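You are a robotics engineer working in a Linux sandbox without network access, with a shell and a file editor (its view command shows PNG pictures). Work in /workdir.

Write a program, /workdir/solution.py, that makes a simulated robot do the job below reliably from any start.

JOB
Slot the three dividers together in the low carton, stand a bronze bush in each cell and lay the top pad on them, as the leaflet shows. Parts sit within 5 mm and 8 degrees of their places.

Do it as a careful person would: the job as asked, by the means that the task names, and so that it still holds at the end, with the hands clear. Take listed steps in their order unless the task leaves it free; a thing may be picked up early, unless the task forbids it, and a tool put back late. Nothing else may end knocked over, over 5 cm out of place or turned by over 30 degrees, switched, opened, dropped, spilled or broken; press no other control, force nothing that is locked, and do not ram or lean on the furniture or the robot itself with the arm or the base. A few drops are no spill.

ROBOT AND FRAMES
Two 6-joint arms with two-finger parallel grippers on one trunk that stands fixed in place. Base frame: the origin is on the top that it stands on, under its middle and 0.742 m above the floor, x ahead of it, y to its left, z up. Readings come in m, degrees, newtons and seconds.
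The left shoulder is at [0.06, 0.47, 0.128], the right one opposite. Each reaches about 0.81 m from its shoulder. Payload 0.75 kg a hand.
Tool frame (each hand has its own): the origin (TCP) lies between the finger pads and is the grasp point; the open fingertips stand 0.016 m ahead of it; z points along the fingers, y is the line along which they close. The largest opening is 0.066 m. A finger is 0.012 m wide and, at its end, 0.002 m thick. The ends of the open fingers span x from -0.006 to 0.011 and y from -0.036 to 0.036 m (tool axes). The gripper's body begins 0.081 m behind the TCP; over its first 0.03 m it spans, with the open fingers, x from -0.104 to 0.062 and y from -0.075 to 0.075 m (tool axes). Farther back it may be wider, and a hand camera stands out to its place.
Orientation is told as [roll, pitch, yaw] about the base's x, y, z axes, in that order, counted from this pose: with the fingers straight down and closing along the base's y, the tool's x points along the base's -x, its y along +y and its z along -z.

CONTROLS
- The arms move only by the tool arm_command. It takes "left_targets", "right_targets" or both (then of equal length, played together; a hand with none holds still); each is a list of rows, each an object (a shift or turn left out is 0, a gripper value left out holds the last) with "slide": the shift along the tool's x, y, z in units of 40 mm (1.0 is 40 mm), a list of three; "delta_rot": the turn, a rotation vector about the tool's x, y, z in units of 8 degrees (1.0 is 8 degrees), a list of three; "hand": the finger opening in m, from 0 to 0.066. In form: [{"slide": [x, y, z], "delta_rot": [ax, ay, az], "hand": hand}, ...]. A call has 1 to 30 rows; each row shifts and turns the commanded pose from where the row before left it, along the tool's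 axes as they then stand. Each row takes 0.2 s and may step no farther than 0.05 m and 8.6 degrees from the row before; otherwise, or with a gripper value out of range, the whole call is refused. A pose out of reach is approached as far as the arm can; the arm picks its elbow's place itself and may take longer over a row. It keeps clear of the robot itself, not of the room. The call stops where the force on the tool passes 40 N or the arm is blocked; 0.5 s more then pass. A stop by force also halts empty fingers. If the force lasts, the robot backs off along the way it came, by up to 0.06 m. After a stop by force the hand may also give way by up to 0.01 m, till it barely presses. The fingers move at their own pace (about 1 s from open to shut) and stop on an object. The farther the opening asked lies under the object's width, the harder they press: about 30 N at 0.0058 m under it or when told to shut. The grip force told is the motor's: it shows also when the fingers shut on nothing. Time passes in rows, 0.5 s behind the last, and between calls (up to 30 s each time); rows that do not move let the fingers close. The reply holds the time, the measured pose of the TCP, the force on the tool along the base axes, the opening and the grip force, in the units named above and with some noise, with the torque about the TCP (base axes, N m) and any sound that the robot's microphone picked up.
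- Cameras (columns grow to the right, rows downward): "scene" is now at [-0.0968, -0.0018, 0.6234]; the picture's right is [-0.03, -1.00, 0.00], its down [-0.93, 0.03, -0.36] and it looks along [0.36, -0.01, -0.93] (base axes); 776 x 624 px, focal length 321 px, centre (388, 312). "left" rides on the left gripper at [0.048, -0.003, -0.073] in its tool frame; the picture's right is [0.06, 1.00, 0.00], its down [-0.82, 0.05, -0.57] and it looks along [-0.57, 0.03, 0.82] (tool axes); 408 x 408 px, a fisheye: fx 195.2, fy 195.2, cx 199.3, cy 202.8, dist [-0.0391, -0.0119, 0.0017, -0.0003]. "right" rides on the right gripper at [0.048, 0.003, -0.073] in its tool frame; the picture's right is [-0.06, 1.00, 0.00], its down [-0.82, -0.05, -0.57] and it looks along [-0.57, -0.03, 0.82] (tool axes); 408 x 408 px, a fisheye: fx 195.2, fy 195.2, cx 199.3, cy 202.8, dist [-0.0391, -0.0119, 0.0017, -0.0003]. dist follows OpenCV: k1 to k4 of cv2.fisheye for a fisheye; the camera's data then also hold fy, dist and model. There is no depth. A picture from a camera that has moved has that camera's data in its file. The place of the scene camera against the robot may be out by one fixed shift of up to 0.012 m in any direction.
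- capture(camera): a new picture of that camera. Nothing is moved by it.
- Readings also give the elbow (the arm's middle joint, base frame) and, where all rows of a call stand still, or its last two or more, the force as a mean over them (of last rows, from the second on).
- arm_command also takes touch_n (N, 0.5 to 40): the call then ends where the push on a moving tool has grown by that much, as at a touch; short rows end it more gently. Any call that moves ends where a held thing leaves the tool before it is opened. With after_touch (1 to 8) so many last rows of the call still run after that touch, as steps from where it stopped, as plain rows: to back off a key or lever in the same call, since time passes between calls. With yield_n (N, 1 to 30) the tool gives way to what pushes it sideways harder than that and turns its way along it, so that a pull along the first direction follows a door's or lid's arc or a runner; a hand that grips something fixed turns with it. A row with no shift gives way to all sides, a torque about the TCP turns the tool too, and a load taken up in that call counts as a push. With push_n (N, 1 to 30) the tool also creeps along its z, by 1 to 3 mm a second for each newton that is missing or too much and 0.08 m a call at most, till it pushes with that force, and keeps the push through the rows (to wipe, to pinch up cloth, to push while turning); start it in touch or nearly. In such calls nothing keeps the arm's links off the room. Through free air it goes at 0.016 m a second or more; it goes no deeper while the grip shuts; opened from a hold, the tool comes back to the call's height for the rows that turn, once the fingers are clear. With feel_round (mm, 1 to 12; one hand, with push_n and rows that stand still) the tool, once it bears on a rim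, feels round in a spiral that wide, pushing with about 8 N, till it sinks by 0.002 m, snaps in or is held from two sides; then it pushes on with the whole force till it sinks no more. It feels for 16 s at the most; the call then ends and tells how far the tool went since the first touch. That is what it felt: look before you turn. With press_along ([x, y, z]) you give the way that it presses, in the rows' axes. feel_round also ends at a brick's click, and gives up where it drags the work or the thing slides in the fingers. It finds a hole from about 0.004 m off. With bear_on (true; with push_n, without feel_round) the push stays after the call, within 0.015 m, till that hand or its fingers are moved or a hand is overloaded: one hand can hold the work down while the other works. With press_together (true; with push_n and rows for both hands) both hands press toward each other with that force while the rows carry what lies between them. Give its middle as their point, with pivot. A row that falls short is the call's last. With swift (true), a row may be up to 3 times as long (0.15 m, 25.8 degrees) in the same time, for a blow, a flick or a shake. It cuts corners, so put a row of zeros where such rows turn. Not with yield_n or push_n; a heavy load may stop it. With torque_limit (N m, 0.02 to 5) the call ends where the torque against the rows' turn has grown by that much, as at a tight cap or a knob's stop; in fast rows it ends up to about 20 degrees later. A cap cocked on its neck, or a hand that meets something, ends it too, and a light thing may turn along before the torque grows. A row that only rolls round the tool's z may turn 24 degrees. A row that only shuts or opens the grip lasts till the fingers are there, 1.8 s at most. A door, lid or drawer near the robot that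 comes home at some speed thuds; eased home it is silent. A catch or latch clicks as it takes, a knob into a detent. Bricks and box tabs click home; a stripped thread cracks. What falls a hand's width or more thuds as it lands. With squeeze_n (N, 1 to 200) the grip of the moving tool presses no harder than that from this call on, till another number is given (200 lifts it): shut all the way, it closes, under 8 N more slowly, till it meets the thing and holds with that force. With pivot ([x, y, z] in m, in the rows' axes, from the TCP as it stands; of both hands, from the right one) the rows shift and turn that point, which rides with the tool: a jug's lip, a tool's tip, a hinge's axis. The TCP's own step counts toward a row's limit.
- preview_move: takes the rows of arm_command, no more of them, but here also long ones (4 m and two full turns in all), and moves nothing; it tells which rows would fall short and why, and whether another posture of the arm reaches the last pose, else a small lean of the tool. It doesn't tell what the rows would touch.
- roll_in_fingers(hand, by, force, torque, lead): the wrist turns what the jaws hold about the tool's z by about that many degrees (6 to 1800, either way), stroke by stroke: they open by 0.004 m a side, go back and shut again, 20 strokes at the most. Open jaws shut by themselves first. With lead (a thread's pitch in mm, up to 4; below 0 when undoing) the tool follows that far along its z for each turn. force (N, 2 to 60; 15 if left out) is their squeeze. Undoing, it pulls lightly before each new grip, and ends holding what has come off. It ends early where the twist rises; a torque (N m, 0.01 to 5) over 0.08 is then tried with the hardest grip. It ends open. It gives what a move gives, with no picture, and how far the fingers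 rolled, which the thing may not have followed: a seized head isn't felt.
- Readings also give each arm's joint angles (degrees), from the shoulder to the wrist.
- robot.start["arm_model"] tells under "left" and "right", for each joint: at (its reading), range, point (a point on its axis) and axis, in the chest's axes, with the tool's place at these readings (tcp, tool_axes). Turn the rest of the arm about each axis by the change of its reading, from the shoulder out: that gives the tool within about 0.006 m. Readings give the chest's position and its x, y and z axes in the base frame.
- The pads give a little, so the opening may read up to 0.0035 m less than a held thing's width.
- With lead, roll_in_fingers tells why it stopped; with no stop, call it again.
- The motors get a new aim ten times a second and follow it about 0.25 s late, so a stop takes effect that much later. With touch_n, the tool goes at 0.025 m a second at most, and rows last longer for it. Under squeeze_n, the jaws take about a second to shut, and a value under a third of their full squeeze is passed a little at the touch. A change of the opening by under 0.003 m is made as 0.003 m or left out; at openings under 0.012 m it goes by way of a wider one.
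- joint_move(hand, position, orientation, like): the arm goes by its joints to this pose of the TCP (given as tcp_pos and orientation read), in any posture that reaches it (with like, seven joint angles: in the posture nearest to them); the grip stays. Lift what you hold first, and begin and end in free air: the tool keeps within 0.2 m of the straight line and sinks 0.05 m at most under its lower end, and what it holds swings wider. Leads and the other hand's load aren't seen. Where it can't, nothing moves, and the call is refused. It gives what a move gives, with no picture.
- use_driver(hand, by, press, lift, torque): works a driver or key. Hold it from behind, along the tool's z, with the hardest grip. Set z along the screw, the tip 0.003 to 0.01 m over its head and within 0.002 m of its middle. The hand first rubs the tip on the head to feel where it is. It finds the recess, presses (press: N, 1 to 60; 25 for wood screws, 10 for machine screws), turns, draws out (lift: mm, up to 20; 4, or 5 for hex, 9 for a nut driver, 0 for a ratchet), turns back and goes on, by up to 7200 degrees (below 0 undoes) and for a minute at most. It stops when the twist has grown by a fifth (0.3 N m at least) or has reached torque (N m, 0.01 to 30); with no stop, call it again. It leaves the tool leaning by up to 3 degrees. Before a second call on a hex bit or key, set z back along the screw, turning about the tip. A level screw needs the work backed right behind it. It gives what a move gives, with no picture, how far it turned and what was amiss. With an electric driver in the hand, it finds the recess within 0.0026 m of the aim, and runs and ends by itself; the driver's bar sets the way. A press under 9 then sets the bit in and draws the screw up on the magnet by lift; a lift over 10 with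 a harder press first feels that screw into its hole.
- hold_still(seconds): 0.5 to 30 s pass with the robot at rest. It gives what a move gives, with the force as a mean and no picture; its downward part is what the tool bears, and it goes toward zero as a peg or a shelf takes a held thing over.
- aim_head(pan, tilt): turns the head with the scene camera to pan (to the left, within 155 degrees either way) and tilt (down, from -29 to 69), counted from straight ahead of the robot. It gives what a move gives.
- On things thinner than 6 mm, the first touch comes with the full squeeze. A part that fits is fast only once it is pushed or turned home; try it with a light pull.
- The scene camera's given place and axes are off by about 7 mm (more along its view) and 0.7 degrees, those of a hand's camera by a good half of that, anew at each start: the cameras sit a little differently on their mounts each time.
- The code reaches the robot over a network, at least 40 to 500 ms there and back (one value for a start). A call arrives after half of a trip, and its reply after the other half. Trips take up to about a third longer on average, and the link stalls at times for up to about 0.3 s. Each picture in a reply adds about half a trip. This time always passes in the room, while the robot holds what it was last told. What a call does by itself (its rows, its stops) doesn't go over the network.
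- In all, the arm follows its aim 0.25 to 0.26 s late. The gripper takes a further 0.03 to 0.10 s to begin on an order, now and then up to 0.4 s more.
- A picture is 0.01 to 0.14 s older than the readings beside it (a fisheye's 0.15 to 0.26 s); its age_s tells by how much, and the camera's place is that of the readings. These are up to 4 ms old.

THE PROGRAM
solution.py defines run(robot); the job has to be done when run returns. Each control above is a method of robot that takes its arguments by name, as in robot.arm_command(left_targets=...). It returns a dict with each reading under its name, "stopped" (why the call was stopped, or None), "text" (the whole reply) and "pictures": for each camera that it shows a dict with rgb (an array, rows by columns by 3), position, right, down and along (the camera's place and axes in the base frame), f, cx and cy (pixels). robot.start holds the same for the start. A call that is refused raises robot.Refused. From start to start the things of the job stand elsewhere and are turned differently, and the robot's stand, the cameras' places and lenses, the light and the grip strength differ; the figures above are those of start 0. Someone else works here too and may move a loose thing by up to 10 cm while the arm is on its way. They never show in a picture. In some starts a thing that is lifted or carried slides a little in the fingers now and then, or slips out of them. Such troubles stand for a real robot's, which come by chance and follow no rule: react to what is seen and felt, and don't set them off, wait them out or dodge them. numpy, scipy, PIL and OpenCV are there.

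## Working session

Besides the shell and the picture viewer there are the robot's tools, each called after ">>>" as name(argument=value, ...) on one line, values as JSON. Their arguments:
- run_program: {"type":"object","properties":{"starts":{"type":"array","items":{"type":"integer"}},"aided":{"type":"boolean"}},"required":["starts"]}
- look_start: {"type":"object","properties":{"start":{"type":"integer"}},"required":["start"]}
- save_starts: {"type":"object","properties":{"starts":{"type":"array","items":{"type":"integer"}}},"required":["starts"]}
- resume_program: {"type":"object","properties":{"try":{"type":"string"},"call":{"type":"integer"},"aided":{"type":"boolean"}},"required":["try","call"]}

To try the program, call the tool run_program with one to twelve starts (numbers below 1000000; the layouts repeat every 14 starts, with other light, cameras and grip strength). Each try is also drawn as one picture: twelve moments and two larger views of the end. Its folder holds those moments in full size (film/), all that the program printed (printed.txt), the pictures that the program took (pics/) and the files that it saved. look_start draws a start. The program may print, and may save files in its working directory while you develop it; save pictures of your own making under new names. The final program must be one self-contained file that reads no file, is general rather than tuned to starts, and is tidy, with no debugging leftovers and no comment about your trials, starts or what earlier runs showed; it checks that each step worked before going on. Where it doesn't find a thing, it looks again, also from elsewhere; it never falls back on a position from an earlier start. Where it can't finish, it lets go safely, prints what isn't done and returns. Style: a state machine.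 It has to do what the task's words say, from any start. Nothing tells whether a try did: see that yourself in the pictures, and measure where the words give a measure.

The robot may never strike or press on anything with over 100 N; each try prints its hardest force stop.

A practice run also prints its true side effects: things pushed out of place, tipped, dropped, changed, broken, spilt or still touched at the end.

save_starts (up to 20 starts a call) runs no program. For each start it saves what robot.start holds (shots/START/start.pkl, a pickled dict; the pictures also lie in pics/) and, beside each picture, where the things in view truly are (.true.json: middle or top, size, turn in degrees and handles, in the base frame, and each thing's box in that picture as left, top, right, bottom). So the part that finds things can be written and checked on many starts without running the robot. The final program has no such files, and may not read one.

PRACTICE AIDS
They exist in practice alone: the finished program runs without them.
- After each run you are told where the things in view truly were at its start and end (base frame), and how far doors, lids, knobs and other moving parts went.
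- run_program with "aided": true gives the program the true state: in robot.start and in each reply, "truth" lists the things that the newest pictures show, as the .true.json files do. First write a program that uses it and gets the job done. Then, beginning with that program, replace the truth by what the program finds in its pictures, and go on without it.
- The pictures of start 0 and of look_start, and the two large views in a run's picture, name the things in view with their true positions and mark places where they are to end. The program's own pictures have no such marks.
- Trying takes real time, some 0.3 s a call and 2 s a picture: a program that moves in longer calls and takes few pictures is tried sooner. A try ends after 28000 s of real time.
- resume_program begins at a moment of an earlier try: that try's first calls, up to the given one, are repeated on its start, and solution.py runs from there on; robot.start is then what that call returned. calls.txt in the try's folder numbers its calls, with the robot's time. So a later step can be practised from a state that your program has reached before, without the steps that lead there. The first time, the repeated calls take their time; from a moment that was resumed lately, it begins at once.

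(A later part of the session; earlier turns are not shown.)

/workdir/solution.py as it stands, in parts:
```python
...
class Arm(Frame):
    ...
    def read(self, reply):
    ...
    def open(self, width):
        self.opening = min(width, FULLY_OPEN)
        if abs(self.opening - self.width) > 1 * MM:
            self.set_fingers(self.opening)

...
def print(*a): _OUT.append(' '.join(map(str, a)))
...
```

```bash
cd /workdir && cat src/a_geom.py src/c_pic.py; sed -n '1,119p' src/d_shapes.py
```

```text
import itertools
import math

import cv2
import numpy as np
from scipy import ndimage, optimize
from scipy.spatial.transform import Rotation

# --------------------------------------------------------------------------
# Rigid motions (poses are 4 x 4 matrices; metres and radians throughout)
# --------------------------------------------------------------------------

MM = 0.001
DEG = math.pi / 180
X, Y, Z = np.eye(3)
FINGERS_DOWN = np.diag([-1.0, 1.0, -1.0])
HALF_TURN = np.diag([-1.0, -1.0, 1.0, 1.0])


def unit(v):
    v = np.asarray(v, float)
    return v / (np.linalg.norm(v, axis=-1, keepdims=True) + 1e-12)


def norm(v):
    return float(np.linalg.norm(v))


def rot(vector):
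    return cv2.Rodrigues(np.asarray(vector, float).copy())[0]


def rotvec(matrix):
    return Rotation.from_matrix(matrix[:3, :3]).as_rotvec()


def pose(position=(0, 0, 0), rotation=None):
    T = np.eye(4)
    T[:3, 3] = position
    if rotation is not None:
        T[:3, :3] = rotation
    return T


def inv(T):
    return pose(-T[:3, :3].T @ T[:3, 3], T[:3, :3].T)


def apply(T, points):
    return np.asarray(points, float) @ T[:3, :3].T + T[:3, 3]


def nudge(T, d):
    """T shifted by d[:3] and turned by d[3:], both in its own axes."""
    return T @ pose(d[:3], rot(d[3:6]))


def offset(A, B):
    """The nudge that takes pose A to pose B."""
    D = inv(A) @ B
    return np.r_[D[:3, 3], rotvec(D)]


def shifted(T, v):
    """T shifted by v in the axes that it is given in."""
    return pose(T[:3, 3] + v, T[:3, :3])


def flat_pose(x, y, z, yaw):
    return pose((x, y, z), rot(Z * yaw))


def heading(v):
    return math.atan2(v[1], v[0])


def wrap(angle, period=2 * math.pi):
    return (angle + period / 2) % period - period / 2


def swing(a, b):
    """The least rotation that turns direction a into direction b."""
    axis = np.cross(a, b)
    return rot(unit(axis) * math.atan2(norm(axis), float(np.dot(a, b))))


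# --------------------------------------------------------------------------
# Pictures and the edges in them
# --------------------------------------------------------------------------


def warmth(colour):
    """About -0.25 on the table, 0 on grey, 0.3 on card and 0.6 on bronze."""
    return (colour[..., 0] - colour[..., 2]) / (colour[..., 0] + colour[..., 2] + 10.0)


def is_warm(colour):
    return np.clip((warmth(colour) + 0.02) / 0.16, 0, 1)


def blueness(colour):
    """About zero on card and bronze however they are lit, and high on the table."""
    return colour[..., 2] - 0.6 * colour[..., 0]


class Picture:
    def __init__(self, data):
        self.rgb = cv2.GaussianBlur(np.asarray(data["rgb"], np.float32), (0, 0), 0.6)
        self.focal = np.array([data["f"], data.get("fy", data["f"])])
        self.centre = np.array([data["cx"], data["cy"]], float)
        self.dist = data.get("dist")
        u, _, vt = np.linalg.svd(np.c_[data["right"], data["down"], data["along"]])
        self.told_pose = pose(data["position"], u @ vt)
        rows, columns = self.rgb.shape[:2]
        self.usable = np.zeros((rows, columns), np.uint8)
        if self.dist is None:
            self.usable[3:-3, 3:-3] = 1
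        else:
            cv2.circle(self.usable, (int(data["cx"]), int(data["cy"])), int(0.47 * rows), 1, -1)

    def _bend(self, angle):
        k, a2 = self.dist, angle * angle
        return 1 + a2 * (k[0] + a2 * (k[1] + a2 * (k[2] + a2 * k[3])))

    def project(self, P):
        """Pixels of points in the camera's frame."""
        if self.dist is None:
            scale = 1 / np.maximum(P[..., 2], 1e-3)
        else:
            r = np.hypot(P[..., 0], P[..., 1]) + 1e-12
            angle = np.minimum(np.arctan2(r, P[..., 2]), 1.6)
            scale = angle * self._bend(angle) / r
        return P[..., :2] * scale[..., None] * self.focal + self.centre

    def rays(self, uv):
        """Unit directions of pixels in the camera's frame."""
        xy = (np.asarray(uv, float) - self.centre) / self.focal
        if self.dist is None:
            return unit(np.concatenate([xy, np.ones_like(xy[..., :1])], -1))
        bent = np.minimum(np.linalg.norm(xy, axis=-1, keepdims=True), 1.3)
        angle = bent
        for _ in range(8):
            angle = bent / self._bend(angle)
        return np.concatenate([unit(xy) * np.sin(angle), np.cos(angle)], -1)

    def slope(self, P, normals):
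        """How far each point's pixel moves along its normal for a shift of the point."""
        uv = self.project(P)
        return np.stack([((self.project(P + 1e-5 * e) - uv) * normals).sum(-1) / 1e-5
                         for e in (X, Y, Z)], -1)

    def across(self, P, tangents):
        """The pixels of edge points and the edge's normals in the picture."""
        uv = self.project(P)
        along = unit(self.project(P + 1e-4 * tangents) - uv)
        return uv, np.c_[-along[:, 1], along[:, 0]]

    def sample(self, uv, image=None):
        image = self.rgb if image is None else image
        grid = np.asarray(uv, np.float32).reshape(len(uv), -1, 2)
        values = cv2.remap(image, grid, None, cv2.INTER_LINEAR, borderMode=cv2.BORDER_CONSTANT)
        return values.reshape(uv.shape[:-1] + image.shape[2:])

    def cells(self, uv):
        rows, columns = self.usable.shape
        return (np.clip(np.rint(uv[..., 1]), 0, rows - 1).astype(int),
                np.clip(np.rint(uv[..., 0]), 0, columns - 1).astype(int))

    def shows(self, uv):
        return self.usable[self.cells(uv)] > 0

    def profiles(self, uv, normals, reach):
        """The colours along each normal, every half pixel, a little farther than reach both ways."""
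        s = np.arange(-reach - 2.5, reach + 2.6, 0.5)
        line = uv[:, None] + s[None, :, None] * normals[:, None]
        along = np.c_[normals[:, 1], -normals[:, 0]][:, None]
        colour = np.mean([self.sample(line + k * along) for k in (-2.4, -1.2, 0, 1.2, 2.4)], 0)
        return Profiles(ndimage.gaussian_filter1d(colour, 0.8, axis=1, mode="nearest"), s)


class Profiles:
    def __init__(self, colour, places):
        self.places = places[5:-5]
        self.behind, self.ahead = colour[:, 1:-9], colour[:, 9:-1]
        self.change = colour[:, 5:-3] - colour[:, 3:-5]
        self.level = colour[:, 5:-5].mean(-1) + 40

    def steps(self, rise, liking):
        """The best peaks of rise along each profile: their offsets in pixels and their weights."""
        before, peak, after = rise[:, :-2], rise[:, 1:-1], rise[:, 2:]
        place = self.places + 0.25 * np.clip((after - before) / np.maximum(2 * peak - before - after, 1e-6), -1, 1)
        contrast = (np.maximum(peak, 0) / self.level) ** 2
        weight = (peak >= before) * (peak > after) * liking * contrast / (contrast + 0.05 ** 2)
        best = np.argsort(-weight, axis=1)[:, :3]
        return np.take_along_axis(place, best, 1), np.take_along_axis(weight, best, 1)


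def assign(offsets, weights, moved, blur):
    """For edge points that have moved so far: the way left to their steps, and the trust in it."""
    miss = offsets - moved[:, None]
    w = weights * np.exp(-0.5 * (miss / blur) ** 2)
    total = w.sum(1)
    return (w * miss).sum(1) / (total + 1e-9), total / (total + 0.25)


# --------------------------------------------------------------------------
# Shapes of the things.  Flat things: origin under the middle, x lengthwise.
# A bush: origin in the middle, z along its axis.
# --------------------------------------------------------------------------

CARD = 4 * MM
CARTON_FLOOR = 6 * MM
CARTON_HEIGHT = 64 * MM
DIVIDER_HEIGHT = 48 * MM
LONG_LENGTH = 109 * MM
SHORT_LENGTH = 71 * MM
SLOT_X = 19 * MM
CELLS = [np.array([x, y]) * MM for y in (-19.4, 19.4) for x in (0, -38.4, 38.4)]
BUSH_RADIUS = 15 * MM
BORE_RADIUS = 11.15 * MM
BUSH_LENGTH = 50 * MM
HOLDER_FLOOR = 12 * MM
HOLDER_PITCH = 40 * MM
TAB_TOP = 26 * MM
FAR = 9.0


def block(length, width, low, high, x=0.0, y=0.0):
    """The two extreme corners of a box that is given in millimetres."""
    return np.array([[x - length / 2, y - width / 2, low], [x + length / 2, y + width / 2, high]]) * MM


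def block_corners(box):
    return np.array(list(itertools.product(*box.T)))


def block_edges(box):
    corners = block_corners(box)
    return [(corners[i], corners[i | bit]) for i in range(8) for bit in (1, 2, 4) if not i & bit]


def block_core(box):
    """A grid of points that lie well under a box's surface."""
    reach = np.maximum((box[1] - box[0]) / 2 - 2 * MM, 0)
    return box.mean(0) + list(itertools.product(*(np.linspace(-r, r, math.ceil(r / MM - 0.01) + 1) for r in reach)))


class Blocks:
    """A thing made of boxes."""

    def __init__(self, boxes, edges=None):
        self.boxes = np.array(boxes)
        self.core = np.vstack([block_core(box) for box in boxes])
        self.hulls = [block_corners(box) for box in boxes]
        points, tangents = [], []
        for a, b in edges or [edge for box in boxes for edge in block_edges(box)]:
            count = max(1, round(norm(b - a) / (3.5 * MM)))
            points += [a + (b - a) * (k + 0.5) / count for k in range(count)]
            tangents += [unit(b - a)] * count
        self.points, self.tangents = np.array(points), np.array(tangents)

    def outline(self, eye):
        return self.points, self.tangents

    def hit(self, eye, directions):
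        """Where rays from the eye meet the thing: their lengths and the surface's normals."""
        boxes = self.boxes + np.array([[0.02 * MM], [-0.02 * MM]])
        d = np.where(np.abs(directions) < 1e-9, 1e-9, directions)[:, None]
        a, b = (boxes[:, 0] - eye) / d, (boxes[:, 1] - eye) / d
        enter, leave = np.minimum(a, b), np.maximum(a, b).min(-1)
        length = enter.max(-1)
        length[(length > leave) | (length < 0)] = FAR
        rays, first = np.arange(len(d)), length.argmin(1)
        return length[rays, first], -np.eye(3)[enter[rays, first].argmax(-1)] * np.sign(d[:, 0])


class Tube:
    """A bush."""

    boxes = np.array([block(length, width, -25, 25) for length, width in ((30, 12), (23, 23), (12, 30))])
    core = np.array([rot(Z * k * math.pi / 16) @ (12, 0, z) for k in range(32) for z in range(-23, 24, 2)]) * MM
    hulls = [np.array([rot(Z * k * math.pi / 8) @ (15, 0, z) for k in range(16) for z in (-25, 25)]) * MM]

    def outline(self, eye):
        points, tangents = [], []
        for radius, count in ((BUSH_RADIUS, 32), (BORE_RADIUS, 24)):
            a = np.arange(count) * 2 * math.pi / count
            for z in (-BUSH_LENGTH / 2, BUSH_LENGTH / 2):
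                points.append(np.c_[radius * np.cos(a), radius * np.sin(a), np.full(count, z)])
                tangents.append(np.c_[-np.sin(a), np.cos(a), np.zeros(count)])
        spread = math.acos(min(1.0, BUSH_RADIUS / (norm(eye[:2]) + 1e-9)))
        for a in (heading(eye) - spread, heading(eye) + spread):
            points.append(BUSH_RADIUS * rot(Z * a)[:, 0] + np.linspace(-23, 23, 17)[:, None] * MM * Z)
            tangents.append(np.tile(Z, (17, 1)))
        return np.vstack(points), np.vstack(tangents)

    def hit(self, eye, directions):
        half, outer, inner = BUSH_LENGTH / 2 - 0.02 * MM, BUSH_RADIUS - 0.05 * MM, BORE_RADIUS + 0.05 * MM
        d = np.where(np.abs(directions) < 1e-9, 1e-9, directions)
        length, normals = np.full(len(d), FAR), np.zeros_like(d)
        a, b = (d[:, :2] ** 2).sum(1), d[:, :2] @ eye[:2]
        for radius, sign in ((outer, -1), (inner, 1)):
            root = b * b - a * (eye[:2] @ eye[:2] - radius ** 2)
            t = (sign * np.sqrt(np.maximum(root, 0)) - b) / a
            at = eye + t[:, None] * d
            met = (root > 0) & (t > 0) & (t < length) & (np.abs(at[:, 2]) < half)
            length[met], normals[met] = t[met], -sign * unit(at[met] * (1, 1, 0))
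        t = (math.copysign(half, eye[2]) - eye[2]) / d[:, 2]
        r = np.linalg.norm(eye[:2] + t[:, None] * d[:, :2], axis=1)
        met = (t > 0) & (t < length) & (r < outer) & (r > inner)
        length[met], normals[met] = t[met], Z * np.sign(eye[2])
        return length, normals


class Group:
    """Several shapes at fixed poses to one another: [(shape, pose)]."""

    def __init__(self, parts):
        self.parts = parts
        self.hulls = [apply(T, hull) for shape, T in parts for hull in shape.hulls]

    def outline(self, eye):
        each = [(shape.outline(apply(inv(T), eye)), T) for shape, T in self.parts]
```

```bash
cd /workdir && cat src/e_fit.py src/f_clear.py
```

```text
# --------------------------------------------------------------------------
# Fitting shapes to pictures
# --------------------------------------------------------------------------

EDGE_NOISE = 0.9
FULL_TRUST = 0.8

# One finger in the tool's frame, its y counted from its pad.
FINGER_OUTLINE = np.array([[18.0, 22.5, -30], [9.2, 0.72, 16.55], [9.2, 0, 16.55],
                           [-0.8, -0.05, 16.55], [-25.0, 6.63, -50]]) * MM
FINGER_HULLS = [np.r_[FINGER_OUTLINE, np.array([[18, 4, -30], [-30, 8, -64]]) * MM],
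                block_corners(np.array([[-28, 6, -72], [27, 29, -33]]) * MM)]


def finger(points, width, sign):
    return (points + Y * width / 2) * (1, sign, 1)


def hide_fingers(picture, mount, width):
    hidden = np.zeros_like(picture.usable)
    for sign in (-1, 1):
        for hull in FINGER_HULLS:
            points = np.r_[hull, [(a + b) / 2 for a, b in itertools.combinations(hull, 2)]]
            uv = picture.project(apply(inv(mount), finger(points, width, sign)))
            cv2.fillConvexPoly(hidden, cv2.convexHull(np.rint(uv).astype(np.int32)), 1)
    picture.usable[cv2.dilate(hidden, np.ones((7, 7), np.uint8)) > 0] = 0


def hide_balls(picture, spheres):
    for sphere in spheres[unit(spheres[:, :3])[:, 2] > 0.3]:
        radius = picture.focal[0] * sphere[3] / (sphere[2] if picture.dist is None else norm(sphere[:3]))
        cv2.circle(picture.usable, np.rint(picture.project(sphere[:3])).astype(int).tolist(), int(radius) + 2, 0, -1)


def in_line(a, b):
    """Whether things at these two places in a camera's frame may overlap in its picture."""
    return norm(unit(a) - unit(b)) < 0.09 / norm(a) + 0.09 / norm(b)


def finger_edges(mount, width):
    """Points and tangents on the fingers' outlines, in the frame of a camera that has the pose mount on the tool."""
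    points, tangents = [], []
    for sign in (1, -1):
        corners = finger(FINGER_OUTLINE, width, sign)
        for k, spots in ((0, np.linspace(0.2, 0.93, 14)), (2, np.linspace(0.25, 0.75, 5)),
                         (3, np.linspace(0.04, 0.95, 22))):
            edge = corners[k + 1] - corners[k]
            points.append(corners[k] + spots[:, None] * edge)
            tangents.append(np.tile(unit(edge) * sign, (len(spots), 1)))
    return apply(inv(mount), np.vstack(points)), np.vstack(tangents) @ mount[:3, :3]


def likely_mounts(mount, shots, count):
    """Yields distinct poses of a camera about mount that suit its pictures of the fingers: [(picture, opening)]."""
    shifts = 1.2 * MM * np.array(list(itertools.product(range(-10, 11), range(-10, 11), range(-15, 16))))
    score = 0
    for picture, width in shots:
        points, tangents = finger_edges(mount, width)
        normals = picture.across(points, tangents)[1]
        uv = picture.project(points[None] - shifts[:, None])
        grey = np.log(picture.rgb.mean(-1) + 5)
        for k in (1.5, 3):
            step = picture.sample(uv + k * normals, grey) - picture.sample(uv - k * normals, grey)
            score = score + np.clip(step, -0.4, 0.4).sum(1)
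    for _ in range(count):
        best = shifts[np.argmax(score)]
        score[np.linalg.norm((shifts - best) * (1, 1, 0.5), axis=1) < 3 * MM] = -math.inf
        yield mount @ pose(best)


def fit_mount(guess, shots):
    """How well the fingers' edges show in the shots, and the camera's pose on the tool that fits them."""
    mount, prior = guess, weights_for(4 * MM, 0.2 * DEG)
    for reach, blur in ((6, 2.5), (4, 1.5), (3, 0.8), (3, 0.6)):
        H, g, trusts = prior.copy(), prior @ offset(mount, guess), []
        for picture, width in shots:
            points, tangents = finger_edges(mount, width)
            uv, normals = picture.across(points, tangents)
            seen = picture.profiles(uv, normals, reach)
            dark, light = seen.behind.mean(-1), seen.ahead.mean(-1)
            steps = seen.steps(seen.change.sum(-1), np.clip(5 * (light - dark) / (light + dark + 10), 0, 1) ** 2)
            miss, trust = assign(*steps, np.zeros(len(uv)), blur)
            slope = picture.slope(points, normals)
            J = -np.c_[slope, np.cross(points, slope)] / EDGE_NOISE
            H, g = H + (J.T * trust) @ J, g + (J.T * trust) @ miss / EDGE_NOISE
            trusts.append(trust.mean() / FULL_TRUST)
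        mount = nudge(mount, np.linalg.solve(H, g))
    return min(trusts), mount


def weights_for(shift, turn):
    """The information matrix of a pose whose shifts and turns are uncertain by so much."""
    return np.diag(1 / np.r_[np.ones(3) * shift, np.ones(3) * turn] ** 2)


def carried_over(T):
    """The matrix that turns a nudge of a frame into the nudge of a body at pose T in it."""
    R = T[:3, :3].T
    return np.block([[R, R @ np.cross(np.eye(3), T[:3, 3]).T], [np.zeros((3, 3)), R]])


class Sight:
    """A picture, the pose of its camera, and the bodies [(shape, pose)] that are known to be there."""

    def __init__(self, picture, camera, bodies):
        self.picture, self.eye, self.to_camera = picture, camera[:3, 3], inv(camera)
        self.bodies = [(shape, self.to_camera @ T) for shape, T in bodies]


class Outline:
    """The edges of a shape at pose T that show in a sight, and what they should look like."""

    def __init__(self, sight, shape, T):
        self.sight, picture, up, T = sight, sight.picture, sight.to_camera[:3, 2], sight.to_camera @ T
        things = [(shape, T)] + [(body, U) for body, U in sight.bodies if in_line(T[:3, 3], U[:3, 3])]
        points, tangents = shape.outline(inv(T)[:3, 3])
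        P, tangents = apply(T, points), tangents @ T[:3, :3].T
        uv, normals = picture.across(P, tangents)
        distance = np.linalg.norm(P, axis=1)
        spacing = np.linalg.norm(picture.project(P + 3.5 * MM * tangents) - uv, axis=1)
        keep = picture.shows(uv) & (cast(things, unit(P))[0] > distance - 0.7 * MM) & (spacing > 0.6)
        r0, r1 = picture.rays(uv - 1.2 * normals), picture.rays(uv + 1.2 * normals)
        (d0, n0, w0), (d1, n1, w1) = cast(things, r0), cast(things, r1)
        keep &= ~(((w0 > 0) & (d0 < distance - 8 * MM)) | ((w1 > 0) & (d1 < distance - 8 * MM)))
        keep &= (np.abs(d0 - d1) > 3 * MM) | ((n0 * n1).sum(1) < 0.9)
        crease = np.maximum(d0, d1) < distance + 2 * MM
        crease &= ((n1 - n0) * (r1 * d1[:, None] - r0 * d0[:, None])).sum(1) < 0
        # Of two edges that fall together in the picture, only the nearer one counts.
        kept = np.flatnonzero(keep)
        apart, n = uv[kept, None] - uv[None, kept], normals[kept]
        beside = (np.abs(n @ n.T) > 0.95) & (np.abs((apart * n[None]).sum(-1)) < 2.2)
        beside &= np.abs(apart[..., 0] * n[:, 1] - apart[..., 1] * n[:, 0]) < 0.6 * spacing[kept]
        keep[kept[(beside & (distance[kept, None] > distance[kept] + 8 * MM)).any(1)]] = False
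        self.points, self.uv, self.normals = points[keep], uv[keep], normals[keep]
        self.crease = crease[keep]
        self.share = np.minimum(1.5, spacing[keep] / 5) * np.where(self.crease, 0.3, 1)
        self.warmer = ((w1 >= 0).astype(float) - (w0 >= 0))[keep]
        self.brighter = ((n1 @ up > 0.7).astype(float) - (n0 @ up > 0.7))[keep] * (self.warmer == 0)

    def steps(self, reach, creases):
        """The steps in the picture that each point may belong to: offsets and weights."""
        seen = self.sight.picture.profiles(self.uv, self.normals, reach)
        warmer, brighter = self.warmer[:, None], self.brighter[:, None]
        behind, ahead = is_warm(seen.behind), is_warm(seen.ahead)
        rim = np.clip((warmth(seen.ahead) - warmth(seen.behind)) * warmer / 0.15, 0, 1)
        rim *= np.maximum(np.where(warmer > 0, ahead, behind), 0.3)
        light = np.sign(seen.change[:, 1:-1].sum(-1)) * brighter
        inner = np.where(warmer != 0, 0.15, 0.6 + 0.35 * light) * np.minimum(behind, ahead)
        inner += 0.1 * (warmer == 0) * np.maximum(behind, ahead)
        offsets, weights = map(np.hstack, zip(seen.steps(-1.6 * warmer * blueness(seen.change), rim),
                                              seen.steps(np.linalg.norm(seen.change, axis=-1), inner)))
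        return offsets, weights * (creases | ~self.crease[:, None])

    def pull(self, T, steps, blur):
        """For the shape at pose T: the information in the steps, their pull on it, and each point's trust."""
        picture, T = self.sight.picture, self.sight.to_camera @ T
        P = apply(T, self.points)
        miss, trust = assign(*steps, ((picture.project(P) - self.uv) * self.normals).sum(1), blur)
        slope = picture.slope(P, self.normals) @ T[:3, :3]
        J = np.c_[slope, np.cross(self.points, slope)]
        weighted = J.T * trust * self.share / max(EDGE_NOISE, blur) ** 2
        return weighted @ J, weighted @ miss, trust


class Fit:
    """A shape's pose and what the pictures tell of it.  support is the part of its count edge points that show."""

    def __init__(self, T, information, outlines, trusts):
        self.pose, self.information = T, information
        self.edges = [(outline, trust / FULL_TRUST) for outline, trust in zip(outlines, trusts)]
        self.count = sum(outline.share.sum() for outline in outlines)
        self.support = sum(outline.share @ shown for outline, shown in self.edges) / (self.count + 1e-9)


ROUGH_ROUNDS, FINE_ROUNDS = ((7, 2.5), (4, 1.4), (3, 0.8)), ((3, 0.7), (3, 0.6))


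def refine(sights, shape, T, guess, prior, rounds):
    """Draws the shape's edges on to those in the pictures, held toward the guess by the prior."""
    for reach, blur in rounds:
        outlines = [outline for outline in (Outline(sight, shape, T) for sight in sights) if len(outline.uv) > 4]
        if not outlines:
            return Fit(T, np.zeros((6, 6)), [], [])
        steps = [outline.steps(reach, creases=blur <= 1) for outline in outlines]
        for _ in range(4):
            H, g, trusts = zip(*(outline.pull(T, found, blur) for outline, found in zip(outlines, steps)))
            T = nudge(T, np.linalg.solve(sum(H) + prior, sum(g) + prior @ offset(T, guess)))
    return Fit(T, sum(H), outlines, trusts)


def likely_poses(sight, shape, guess, spread, count):
    """A few distinct poses about the guess whose outlines lie well on the picture."""
    picture, outline = sight.picture, Outline(sight, shape, guess)
    if len(outline.uv) < 5:
        return []
    pick = slice(None, None, max(1, len(outline.uv) // 110))
    points, normals, share = outline.points[pick], outline.normals[pick], outline.share[pick]
    warmer, brighter = outline.warmer[pick], outline.brighter[pick]
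    draws = np.random.default_rng(0).normal(size=(3000, 6))
    nudges = 1.2 * draws @ np.linalg.cholesky(spread).T
    moved = nudges[:, None, :3] + points @ Rotation.from_rotvec(-nudges[:, 3:]).as_matrix()
    uv = picture.project(apply(sight.to_camera @ guess, moved))
    if np.std(uv, axis=0).mean() < 1.2:
        return []
    maps = cv2.GaussianBlur(np.dstack([is_warm(picture.rgb), np.log(picture.rgb.mean(-1) + 30)]), (0, 0), 1.2)
    behind, ahead = picture.sample(uv - 2.5 * normals, maps), picture.sample(uv + 2.5 * normals, maps)
    light = np.clip((ahead[..., 1] - behind[..., 1]) / 0.25, -1, 1)
    inner = (0.3 * np.abs(light) + 0.25 * light * brighter + 0.2) * np.minimum(behind[..., 0], ahead[..., 0])
    merit = np.where(warmer != 0, (ahead[..., 0] - behind[..., 0]) * warmer, inner)
    score = np.where(picture.shows(uv), merit, 0.15) @ share / share.sum() - 0.003 * (draws ** 2).sum(1)
    chosen = []
    for k in np.argsort(-score)[:80]:
        if len(chosen) < count and all(np.abs(uv[k] - uv[j]).mean() > 1.5 for j in chosen):
            chosen.append(k)
    return [nudge(guess, nudges[k]) for k in chosen]


def fit_shape(sight, shape, guess, spread):
    """The best fit of a shape about a guess with the covariance spread."""
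    prior = np.linalg.inv(spread)

    def merit(fit):
        d = offset(guess, fit.pose)
        return (fit.support - 0.3) * fit.count / (usual + 1) - 0.003 * d @ prior @ d

    fits = [refine([sight], shape, T, guess, prior, ROUGH_ROUNDS)
            for T in [guess] + likely_poses(sight, shape, guess, spread, 5)]
    usual = np.median([fit.count for fit in fits])
    return refine([sight], shape, max(fits, key=merit).pose, guess, prior, FINE_ROUNDS)

# --------------------------------------------------------------------------
# Clearance between an arm (as balls) and its surroundings (as boxes)
# --------------------------------------------------------------------------


def balls(start, end, count):
    """Balls (x, y, z, radius) along a line that is given in millimetres."""
    return np.linspace(start, end, count) * MM


FINGER_BALLS = np.vstack([balls((7.5, 1, 15, 1.7), (12, 8, -10, 6), 6), balls((1, 1, 15, 1.7), (-5, 8, -10, 6), 6),
                          balls((9, 13, -22, 9), (8, 20, -68, 16), 4), balls((-6, 13, -22, 9), (-14, 20, -68, 16), 4)])
HAND_BALLS = np.vstack([balls((14, -58, -97, 18), (14, 58, -97, 18), 7), balls((-14, -58, -97, 18), (-14, 58, -97, 18), 7),
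                        balls((49, 0, -75, 16), (35, 0, -98, 15), 3), balls((-42, 0, -115, 24), (-82, 0, -112, 30), 3),
                        balls((0, 0, -130, 36), (0, 0, -200, 36), 4)])
ROBOT_BOXES = ([(block(100, 42, -20, 70), flat_pose(0, 0, 0, k * math.pi / 4)) for k in range(4)]
               + [(block(60, 66, 0, 620), pose(0.05 * Z, rot(-Y * lean * DEG))) for lean in (20, 32)]
               + [(block(140, 96, -20, 75, x=-115), pose(SHOULDER[side] * (1, 1, 0))) for side in SIDES])
ARM_BASES = np.array([(*SHOULDER[side][:2], 0.05, 0.1) for side in SIDES])
RAISED = np.array([0, -21, 107, 0, 94, 0]) * DEG
DRAWN_IN = np.array([0, -50, 125, 0, 85, 0]) * DEG
REARED = np.array([0, -10, 75, 0, 94, 0]) * DEG
JOINT_PACE = np.array([4, 4, 5, 6, 6, 7]) * DEG


def carried(T, spheres):
    return np.c_[apply(T, spheres[:, :3]), spheres[:, 3]]


def finger_balls(width):
    return np.vstack([np.c_[finger(FINGER_BALLS[:, :3], width, sign), FINGER_BALLS[:, 3]] for sign in (-1, 1)])


def hand_balls(width, margin=0):
    return np.r_[finger_balls(width), HAND_BALLS + (0, 0, 0, margin)]


def link_balls(side, q):
    """Eight balls along the upper arm and eight along the forearm."""
    shoulder, elbow, wrist = chain(side, q)[1][1:4]
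    return np.r_[np.linspace(np.r_[shoulder, 0.055], np.r_[elbow, 0.04], 8),
                 np.linspace(np.r_[elbow, 0.05], np.r_[wrist, 0.028], 8)]


def box_gaps(spheres, corners, poses):
    """The gap between each ball and the nearest of the boxes."""
    local = (spheres[None, :, :3] - poses[:, None, :3, 3]) @ poses[:, :3, :3]
    beyond = np.maximum(corners[:, None, 0] - local, local - corners[:, None, 1])
    distance = np.linalg.norm(np.maximum(beyond, 0), axis=-1) + np.minimum(beyond.max(-1), 0)
    return (distance - spheres[:, 3]).min(0)


def ball_gap(a, b):
    return (np.linalg.norm(a[:, None, :3] - b[:, :3], axis=-1) - a[:, None, 3] - b[:, 3]).min()


class Room:
    """What one arm has to keep clear of: boxes [(corners, pose)], the other arm, and itself."""

    def __init__(self, arm, boxes, other_arm, load):
        self.arm, self.other_arm, self.load = arm, other_arm, load
        self.corners, self.poses = (np.array(column) for column in zip(*boxes))

    def space(self, spheres):
        return box_gaps(spheres, self.corners, self.poses).min()

    def count_inside(self, points):
        return np.sum(box_gaps(np.pad(points, ((0, 0), (0, 1))), self.corners, self.poses) < -0.5 * MM)

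    def gap(self, q, width, loaded=False):
        """The least gap at these joint angles; all but the fingers count as larger than they are."""
        T, links = self.arm.pose_at(q), link_balls(self.arm.side, q)
        body, fingers = carried(T, HAND_BALLS), carried(T, finger_balls(width))
        moving = np.r_[fingers, np.r_[body, links[3:]] + (0, 0, 0, 5 * MM)]
        if loaded:
            moving = np.r_[moving, carried(T, self.load)]
        hand = self.hand_as_read(q, width)
        return min(self.space(moving), ball_gap(moving, self.other_arm) - 0.02,
                   ball_gap(hand, ARM_BASES), ball_gap(hand[:-4], links[:-1]))

    def hand_as_read(self, q, width):
        """The hand's balls where the robot takes them to be when it keeps clear of itself."""
        return carried(forward(self.arm.side, q), hand_balls(width))

    def routes(self, start, goal, width):
        """Free ways from start to goal, as lists of joint angles, the least arched first."""
        least = min(15 * MM, self.gap(start, width, True) - 3 * MM, self.gap(goal, width, True) - 3 * MM)
        arches = ((0.1, 3), (0.25, 3), (0.5, 3), (0.5, 8), (0.8, 4), (1, 12))
        for (arch, steepness), toward in [((0, 1), RAISED), *itertools.product(arches, (RAISED, DRAWN_IN, REARED))]:
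            t = np.linspace(0, 1, 200)[:, None]
            line = start + t * (goal - start)
            line += arch * np.minimum(1, steepness * np.minimum(t, 1 - t)) * (toward - line) * (0, 1, 1, 0, 1, 0)
            way = np.r_[0, np.cumsum(np.abs(np.diff(line, axis=0) / JOINT_PACE).max(1))]
            stops = np.interp(eased(math.ceil(1.4 * way[-1]) + 1) * way[-1], way, np.arange(len(way)))
            path = list(line[np.rint(stops).astype(int)])
            if all(self.gap(q, width, True) >= least for q in path):
                yield path


def eased(count):
    """Fractions of a way that start and end gently."""
    return (1 - np.cos(np.arange(1, count + 1) * math.pi / count)) / 2
```

```bash
cd /workdir && cat src/g_find.py src/g_locate.py; ./mk.sh final; awk 'length>120{print FILENAME": "FNR": "length}' src/[a-w]_*.py; python3 - <<'E'
import re,ast
s=open('/workdir/solution.py').read(); t=ast.parse(s)
names=set()
for n in ast.walk(t):
    if isinstance(n,(ast.FunctionDef,ast.ClassDef)): names.add(n.name)
    if isinstance(n,ast.Name) and isinstance(n.ctx,ast.Store): names.add(n.id)
    if isinstance(n,ast.Attribute) and isinstance(n.ctx,ast.Store): names.add(n.attr)
    if isinstance(n,ast.arg): names.add(n.arg)
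    if isinstance(n,ast.alias): names.add(n.asname or n.name)
print([n for n in names if len(re.findall(r'\b'+n+r'\b',s))<2])
E
./mk.sh
```

```text
# --------------------------------------------------------------------------
# Searching a picture for things on the table
# --------------------------------------------------------------------------

WORK_AREA = np.array([[-0.3, -0.56], [0.5, 0.56]])
LEAFLET_WIDTH, LEAFLET_LENGTH = 0.42, 0.28
LEAFLET_LEAN = pose((0, 0, 0.03), rot(-Y * 35 * DEG))


def in_work_area(spot):
    return bool(np.all((WORK_AREA[0] < spot[:2]) & (spot[:2] < WORK_AREA[1])))


def on_level(picture, camera, uv, height):
    """Where the rays of pixels meet a level plane."""
    rays = picture.rays(uv) @ camera[:3, :3].T
    return camera[:3, 3] + rays * (height - camera[2, 3]) / np.minimum(rays[..., 2:], -0.05)


def silhouette(picture, shape, T):
    """The pixels that a shape at pose T in the camera's frame covers."""
    mask = np.zeros_like(picture.usable)
    for hull in shape.hulls:
        P = apply(T, hull)
        if P[:, 2].min() > 0.01:
            cv2.fillConvexPoly(mask, cv2.convexHull(np.rint(picture.project(P)).astype(np.int32)), 1)
    return mask


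def grown(mask, pixels):
    return cv2.dilate(mask.astype(np.uint8), cv2.getStructuringElement(cv2.MORPH_ELLIPSE, (2 * pixels + 1,) * 2))


def matches(picture, camera, evidence, shape, stances):
    """For each patch of the evidence, how well and where each stance of a shape covers it."""
    height = apply(stances[0], np.vstack(shape.hulls))[:, 2].mean()
    padded, found = np.pad(evidence, 160), []
    _, _, stats, centres = cv2.connectedComponentsWithStats((evidence > 0.5).astype(np.uint8))
    for (left, top, width, rows, area), centre in zip(stats[1:], centres[1:]):
        spot = on_level(picture, camera, centre, height)
        if area < 60 or not in_work_area(spot):
            continue
        for stance in stances:
            T = shifted(stance, spot * (1, 1, 0))
            inside = silhouette(picture, shape, inv(camera) @ T)
            x, y, w, h = cv2.boundingRect(inside)
            inside = np.pad(inside[y:y + h, x:x + w], 4)
            if not 30 < inside.sum() < 2.5 * area:
                break
            ring = grown(inside, 4) - inside
            kernel = (inside / inside.sum() - ring / ring.sum()).astype(np.float32)
            mx, my = min(150, max(w - width, 0) + 8), min(150, max(h - rows, 0) + 8)
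            window = padded[top + 160 - my:top + rows + 160 + my, left + 160 - mx:left + width + 160 + mx]
            _, score, _, corner = cv2.minMaxLoc(cv2.matchTemplate(window, kernel, cv2.TM_CCORR))
            moved = np.add(corner, (left - mx + 4 - x, top - my + 4 - y))
            found.append((score, shifted(T, on_level(picture, camera, centre + moved, height) - spot)))
    return sorted(found, key=lambda match: -match[0])


def distinct(found, count):
    """The best few of the matches that differ from one another."""
    chosen = []
    for cover, T in found:
        if len(chosen) == count or cover < max(0.4, found[0][0] - 0.15):
            break
        if all(norm(offset(T, U)[:3]) > 15 * MM or norm(offset(T, U)[3:]) > 25 * DEG for _, U in chosen):
            chosen.append((cover, T))
    return chosen


def find_leaflet(picture, camera, height):
    """The pose of the leaflet's sheet (origin amid its foot, x out of its face), or None."""
    pale, tone = picture.rgb.min(-1), warmth(picture.rgb)
    paper = (pale > 0.72 * np.percentile(pale, 99)) & (np.abs(tone) < 0.1)
    evidence = (paper + 0.7 * (tone > 0.12) - 1.0 * (tone < -0.11)).astype(np.float32) * picture.usable
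    sheet = [(0, u, v) for u in np.linspace(-0.48, 0.48, 13) for v in np.linspace(0.03, 0.97, 9)]
    around = ([(0, u, -0.03) for u in np.linspace(-0.5, 0.5, 20)]
              + [(0, u, v) for u in (-0.52, 0.52) for v in np.linspace(0, 1, 14)])
    points = apply(LEAFLET_LEAN, np.array(sheet + around) * (1, LEAFLET_WIDTH, LEAFLET_LENGTH))
    signs = np.r_[np.ones(len(sheet)), -np.ones(len(around))]

    def misfit(place, blurred):
        uv = picture.project(apply(inv(camera) @ flat_pose(place[0], place[1], height, place[2]), points))
        return -picture.sample(uv, blurred) @ signs / len(sheet)

    coarse, fine = (cv2.GaussianBlur(evidence, (0, 0), blur) for blur in (12, 3))
    places = [(x, y, heading((-x, -y)) + turn) for x in np.arange(-0.39, 0.7, 0.06)
              for y in np.arange(-0.57, 0.6, 0.06) for turn in np.arange(-1.2, 1.3, 0.3)]
    results = []
    for place in sorted(places, key=lambda place: misfit(place, coarse))[:12]:
        for blurred in (coarse, fine):
            options = {"initial_simplex": place + np.r_[np.zeros((1, 3)), np.diag([0.03, 0.03, 0.15])]}
            place = optimize.minimize(misfit, place, (blurred,), "Nelder-Mead", options=options).x
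        results.append((misfit(place, fine), *place))
    cost, x, y, yaw = min(results)
    return flat_pose(x, y, height, yaw) @ LEAFLET_LEAN if cost < -0.3 else None


# --------------------------------------------------------------------------
# Finding a thing that may lie any way up, from several sights
# --------------------------------------------------------------------------

BY_CHANCE = 0.42
VOXEL = 2 * MM
VOXELS = np.array([110, 110, 64])
DIRECTIONS = np.array([rot(Z * 2.4 * k) @ (math.sqrt(1 - z * z), 0, z) for k, z in enumerate(np.linspace(0, 1, 64))])
NEAREST_DIRECTION = np.abs((np.moveaxis(np.indices((17, 17, 17)), 0, -1) - 8) @ DIRECTIONS.T).argmax(-1)


def strange_edges(picture, known):
    """For each pixel, the distance to the nearest edge that no known outline accounts for, and its normal."""
    shade = cv2.GaussianBlur(np.log(picture.rgb + 40), (0, 0), 0.8)
    dx, dy = (cv2.Sobel(shade, cv2.CV_32F, *order) * 125 for order in ((1, 0), (0, 1)))
    edges = cv2.Canny(dx.astype(np.int16), dy.astype(np.int16), 18, 32, L2gradient=True) > 0
    edges &= grown(warmth(picture.rgb) > 0.08, 2) > 0
    channel = np.hypot(dx, dy).argmax(-1)[..., None]
    normals = unit(np.dstack([np.take_along_axis(d, channel, -1) for d in (dx, dy)]))
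    spread = np.array(list(itertools.product(np.arange(-2, 2.1, 0.7), np.arange(-3.5, 3.6, 0.7))))
    for outline in known:
        for uv, normal in zip(outline.uv, outline.normals):
            near = picture.cells(uv + spread @ [normal, (normal[1], -normal[0])])
            edges[near] &= np.abs(normals[near] @ normal) < 0.9
    distance, (rows, columns) = ndimage.distance_transform_edt(~edges, return_indices=True)
    return distance, normals[rows, columns]


class Testimony:
    """What a sight shows: the edge points of the known bodies with the evidence for each, and the strange edges."""

    def __init__(self, sight):
        outlines, points, evidence = [], [], []
        for shape, T in sight.bodies:
            where = inv(sight.to_camera) @ T
            outline = Outline(sight, shape, where)
            if len(outline.uv):
                shown = outline.pull(where, outline.steps(3, creases=True), 0.8)[2] / FULL_TRUST
                outlines.append(outline)
                points.extend(apply(T, outline.points))
                evidence.extend(outline.share * (shown - BY_CHANCE))
        self.picture, self.points, self.evidence = sight.picture, np.reshape(points, (-1, 3)), np.array(evidence)
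        self.distance, self.normals = strange_edges(sight.picture, outlines)

    def weigh(self, shape, T, outline, shown):
        """The evidence for one more body: that of its own edges, less that of the edges it would hide."""
        borrowed = self.distance[self.picture.cells(outline.uv)] > 2
        hidden = cast([(shape, T)], unit(self.points))[0] < np.linalg.norm(self.points, axis=1) - 3 * MM
        own = np.minimum(shown - BY_CHANCE, np.where(borrowed, 0.15, 1))
        return outline.share @ own - self.evidence[hidden].sum()


def axes_along(directions, chance):
    """Rotation matrices with these directions as their x axes, rolled at random."""
    across = unit(np.cross(directions, chance.normal(size=directions.shape)))
    return np.stack([directions, across, np.cross(directions, across)], -1)


class Clues:
    """For each voxel round a spot and each direction, how much the sights speak for a strange edge there."""

    def __init__(self, sights, spot):
        self.sights, self.corner = sights, spot - VOXEL * VOXELS * (0.5, 0.5, 0) - VOXEL * Z
        self.testimonies = {sight: Testimony(sight) for sight in sights}
        self.bodies = [(shape, inv(sights[0].to_camera) @ T) for shape, T in sights[0].bodies]
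        self.solid = np.zeros(VOXELS, bool)
        for shape, T in self.bodies:
            self.solid[self.cells(apply(T, shape.core))] = True
        voxels = np.argwhere(np.pad(np.ones(VOXELS - 2, bool), 1))
        for sight in sights:
            picture = sight.picture
            covered = grown((warmth(picture.rgb) > -0.08) | (picture.usable == 0), 4)
            uv = picture.project(apply(sight.to_camera, self.corner + VOXEL * voxels))
            voxels = voxels[covered[picture.cells(uv)] > 0]
        voxels = np.r_[voxels, [VOXELS // 2]]
        self.points = self.corner + VOXEL * voxels
        votes, voters = np.zeros((len(voxels), len(DIRECTIONS)), np.float32), np.zeros((len(voxels), 1), np.float32)
        for sight in sights:
            voters[self._vote(sight, votes)] += 1
        self.merit = np.r_[votes ** 2 / (voters + 2), np.full((1, len(DIRECTIONS)), -1.5, np.float32)]
        self.index = np.full(VOXELS, -1)
        self.index[tuple(voxels.T)] = np.arange(len(voxels))

    def cells(self, points):
        return tuple(np.clip(np.rint((points - self.corner) / VOXEL).astype(int), 0, VOXELS - 1).T)

    def _vote(self, sight, votes):
        """Adds the votes of a sight, and tells which voxels it shows."""
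        picture, testimony, P = sight.picture, self.testimonies[sight], apply(sight.to_camera, self.points)
        uv = picture.project(P)
        pixels, which = np.unique(np.rint(uv / 2) @ (2, 2j), return_inverse=True)
        depth = cast(sight.bodies, picture.rays(np.c_[pixels.real, pixels.imag]))[0][which]
        shown = picture.shows(uv) & (np.linalg.norm(P, axis=1) < depth + VOXEL)
        distance, normals = (image[picture.cells(uv)] for image in (testimony.distance, testimony.normals))
        near = shown & (distance < 4)
        rays, directions = picture.rays(uv[near]), sight.to_camera[:3, :3] @ DIRECTIONS.T
        askew = unit(picture.rays(uv[near] + normals[near]) - rays) @ directions
        votes[near] += (np.exp(-0.5 * ((distance[near, None] / 1.6) ** 2 + (askew / 0.2) ** 2))
                        * (1 - (rays @ directions) ** 8))
        return shown

    def guesses(self, shape, count, axes):
        """Distinct poses, turned about these axes, that fit best: edges are laid on clues at random and shaken."""
        chance, draws = np.random.default_rng(0), 60000
        points, tangents = (each[::len(each) // 70] for each in shape.outline(Z))
        points, core = points - middle(shape), chance.choice(shape.core, 70) - middle(shape)

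        def rate(places, turns):
            edge, inner = (self.cells(each @ turns.swapaxes(1, 2) + places[:, None]) for each in (points, core))
            directions = NEAREST_DIRECTION[tuple(np.rint(8 * tangents @ turns.swapaxes(1, 2) + 8).astype(int).T)]
            return self.merit[self.index[edge], directions].mean(0) - 4 * self.solid[inner].mean(0)

        odds = self.merit[:-1].max(1).astype(float) ** 3 + 1e-9
        clues, edges = chance.choice(len(odds), draws, p=odds / odds.sum()), chance.integers(len(points), size=draws)
        along = DIRECTIONS[self.merit[clues].argmax(1)] * chance.choice((-1, 1), (draws, 1))
        turns = axes_along(along, chance) @ axes_along(tangents[edges], chance).swapaxes(1, 2)
        turns = Rotation.from_rotvec(Rotation.from_matrix(turns).as_rotvec() * axes).as_matrix()
        places = self.points[clues] - (turns @ points[edges, :, None])[..., 0]
        merits = rate(places, turns)
        for kept, reach in ((1500, 1.0), (400, 0.8), (400, 0.5), (150, 0.4), (150, 0.25)):
            best = np.argsort(-merits)[:kept]
            places, turns, merits = places[best], turns[best], merits[best]
            for _ in range(30):
                moved = places + chance.normal(0, 3 * MM * reach, (kept, 3))
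                spun = Rotation.from_rotvec(chance.normal(0, 7 * DEG * reach, (kept, 3)) * axes).as_matrix() @ turns
                rated = rate(moved, spun)
                better = rated > merits
                places[better], turns[better], merits[better] = moved[better], spun[better], rated[better]
        chosen = []
        for k in np.argsort(-merits):
            T = pose(places[k], turns[k]) @ pose(-middle(shape))
            if len(chosen) < count and not any(alike(shape, T, U, 6 * MM, 12 * DEG) for U in chosen):
                chosen.append(T)
        return chosen

    def gaps(self, points):
        """How far each of these points is from the table and the known bodies."""
        boxes, poses = zip(*((box, U) for body, U in self.bodies for box in body.boxes))
        return np.minimum(box_gaps(np.pad(points, ((0, 0), (0, 1))), np.array(boxes), np.array(poses)),
                          points[:, 2] - self.corner[2] - VOXEL)

    def overlap(self, shape, T):
        """How many points of a shape's core would lie in the table or in a known body."""
        return np.sum(self.gaps(apply(T, shape.core)) < -0.5 * MM)

    def weigh(self, shape, fit):
        """The evidence for a fit: less where the shape would hover, and none where it would not have room."""
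        evidence = sum(self.testimonies[outline.sight].weigh(shape, outline.sight.to_camera @ fit.pose, outline, shown)
                       for outline, shown in fit.edges) + 0.02 * fit.count * fit.pose[2, 2]
        rests = self.gaps(apply(fit.pose, np.r_[shape.core, shape.outline(X)[0]]) - 4 * MM * Z).min() < 0.5 * MM
        return min(evidence, evidence * (1 if rests else 0.4) * 0.8 ** self.overlap(shape, fit.pose))

    def best_of(self, shape, poses, prior):
        """The evidence and the fit for the best of these poses, once they are drawn on to the edges."""
        fits = [refine(self.sights, shape, T, T, prior, ROUGH_ROUNDS[1:] + FINE_ROUNDS[1:]) for T in poses]
        return max(((self.weigh(shape, fit), fit) for fit in fits), key=lambda found: found[0])

    def locate(self, shape):
        """The evidence and the fit for a shape that may lie any way."""
        prior = weights_for(10 * MM, 20 * DEG)
        T = self.best_of(shape, self.guesses(shape, 6, X + Y + Z) + self.guesses(shape, 3, Z), prior)[1].pose
        return self.best_of(shape, [T, upended(shape, T)], prior)
2433 solution.py
src/f_clear.py: 14: 123
src/i_arm.py: 122: 121
src/l_job.py: 195: 125
src/l_job.py: 395: 122
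['DIVIDER_HEIGHT', 'wrap', 'LONG_LENGTH', 'SHORT_LENGTH', 'CARD', 'TAB_TOP']
2545 solution.py
```

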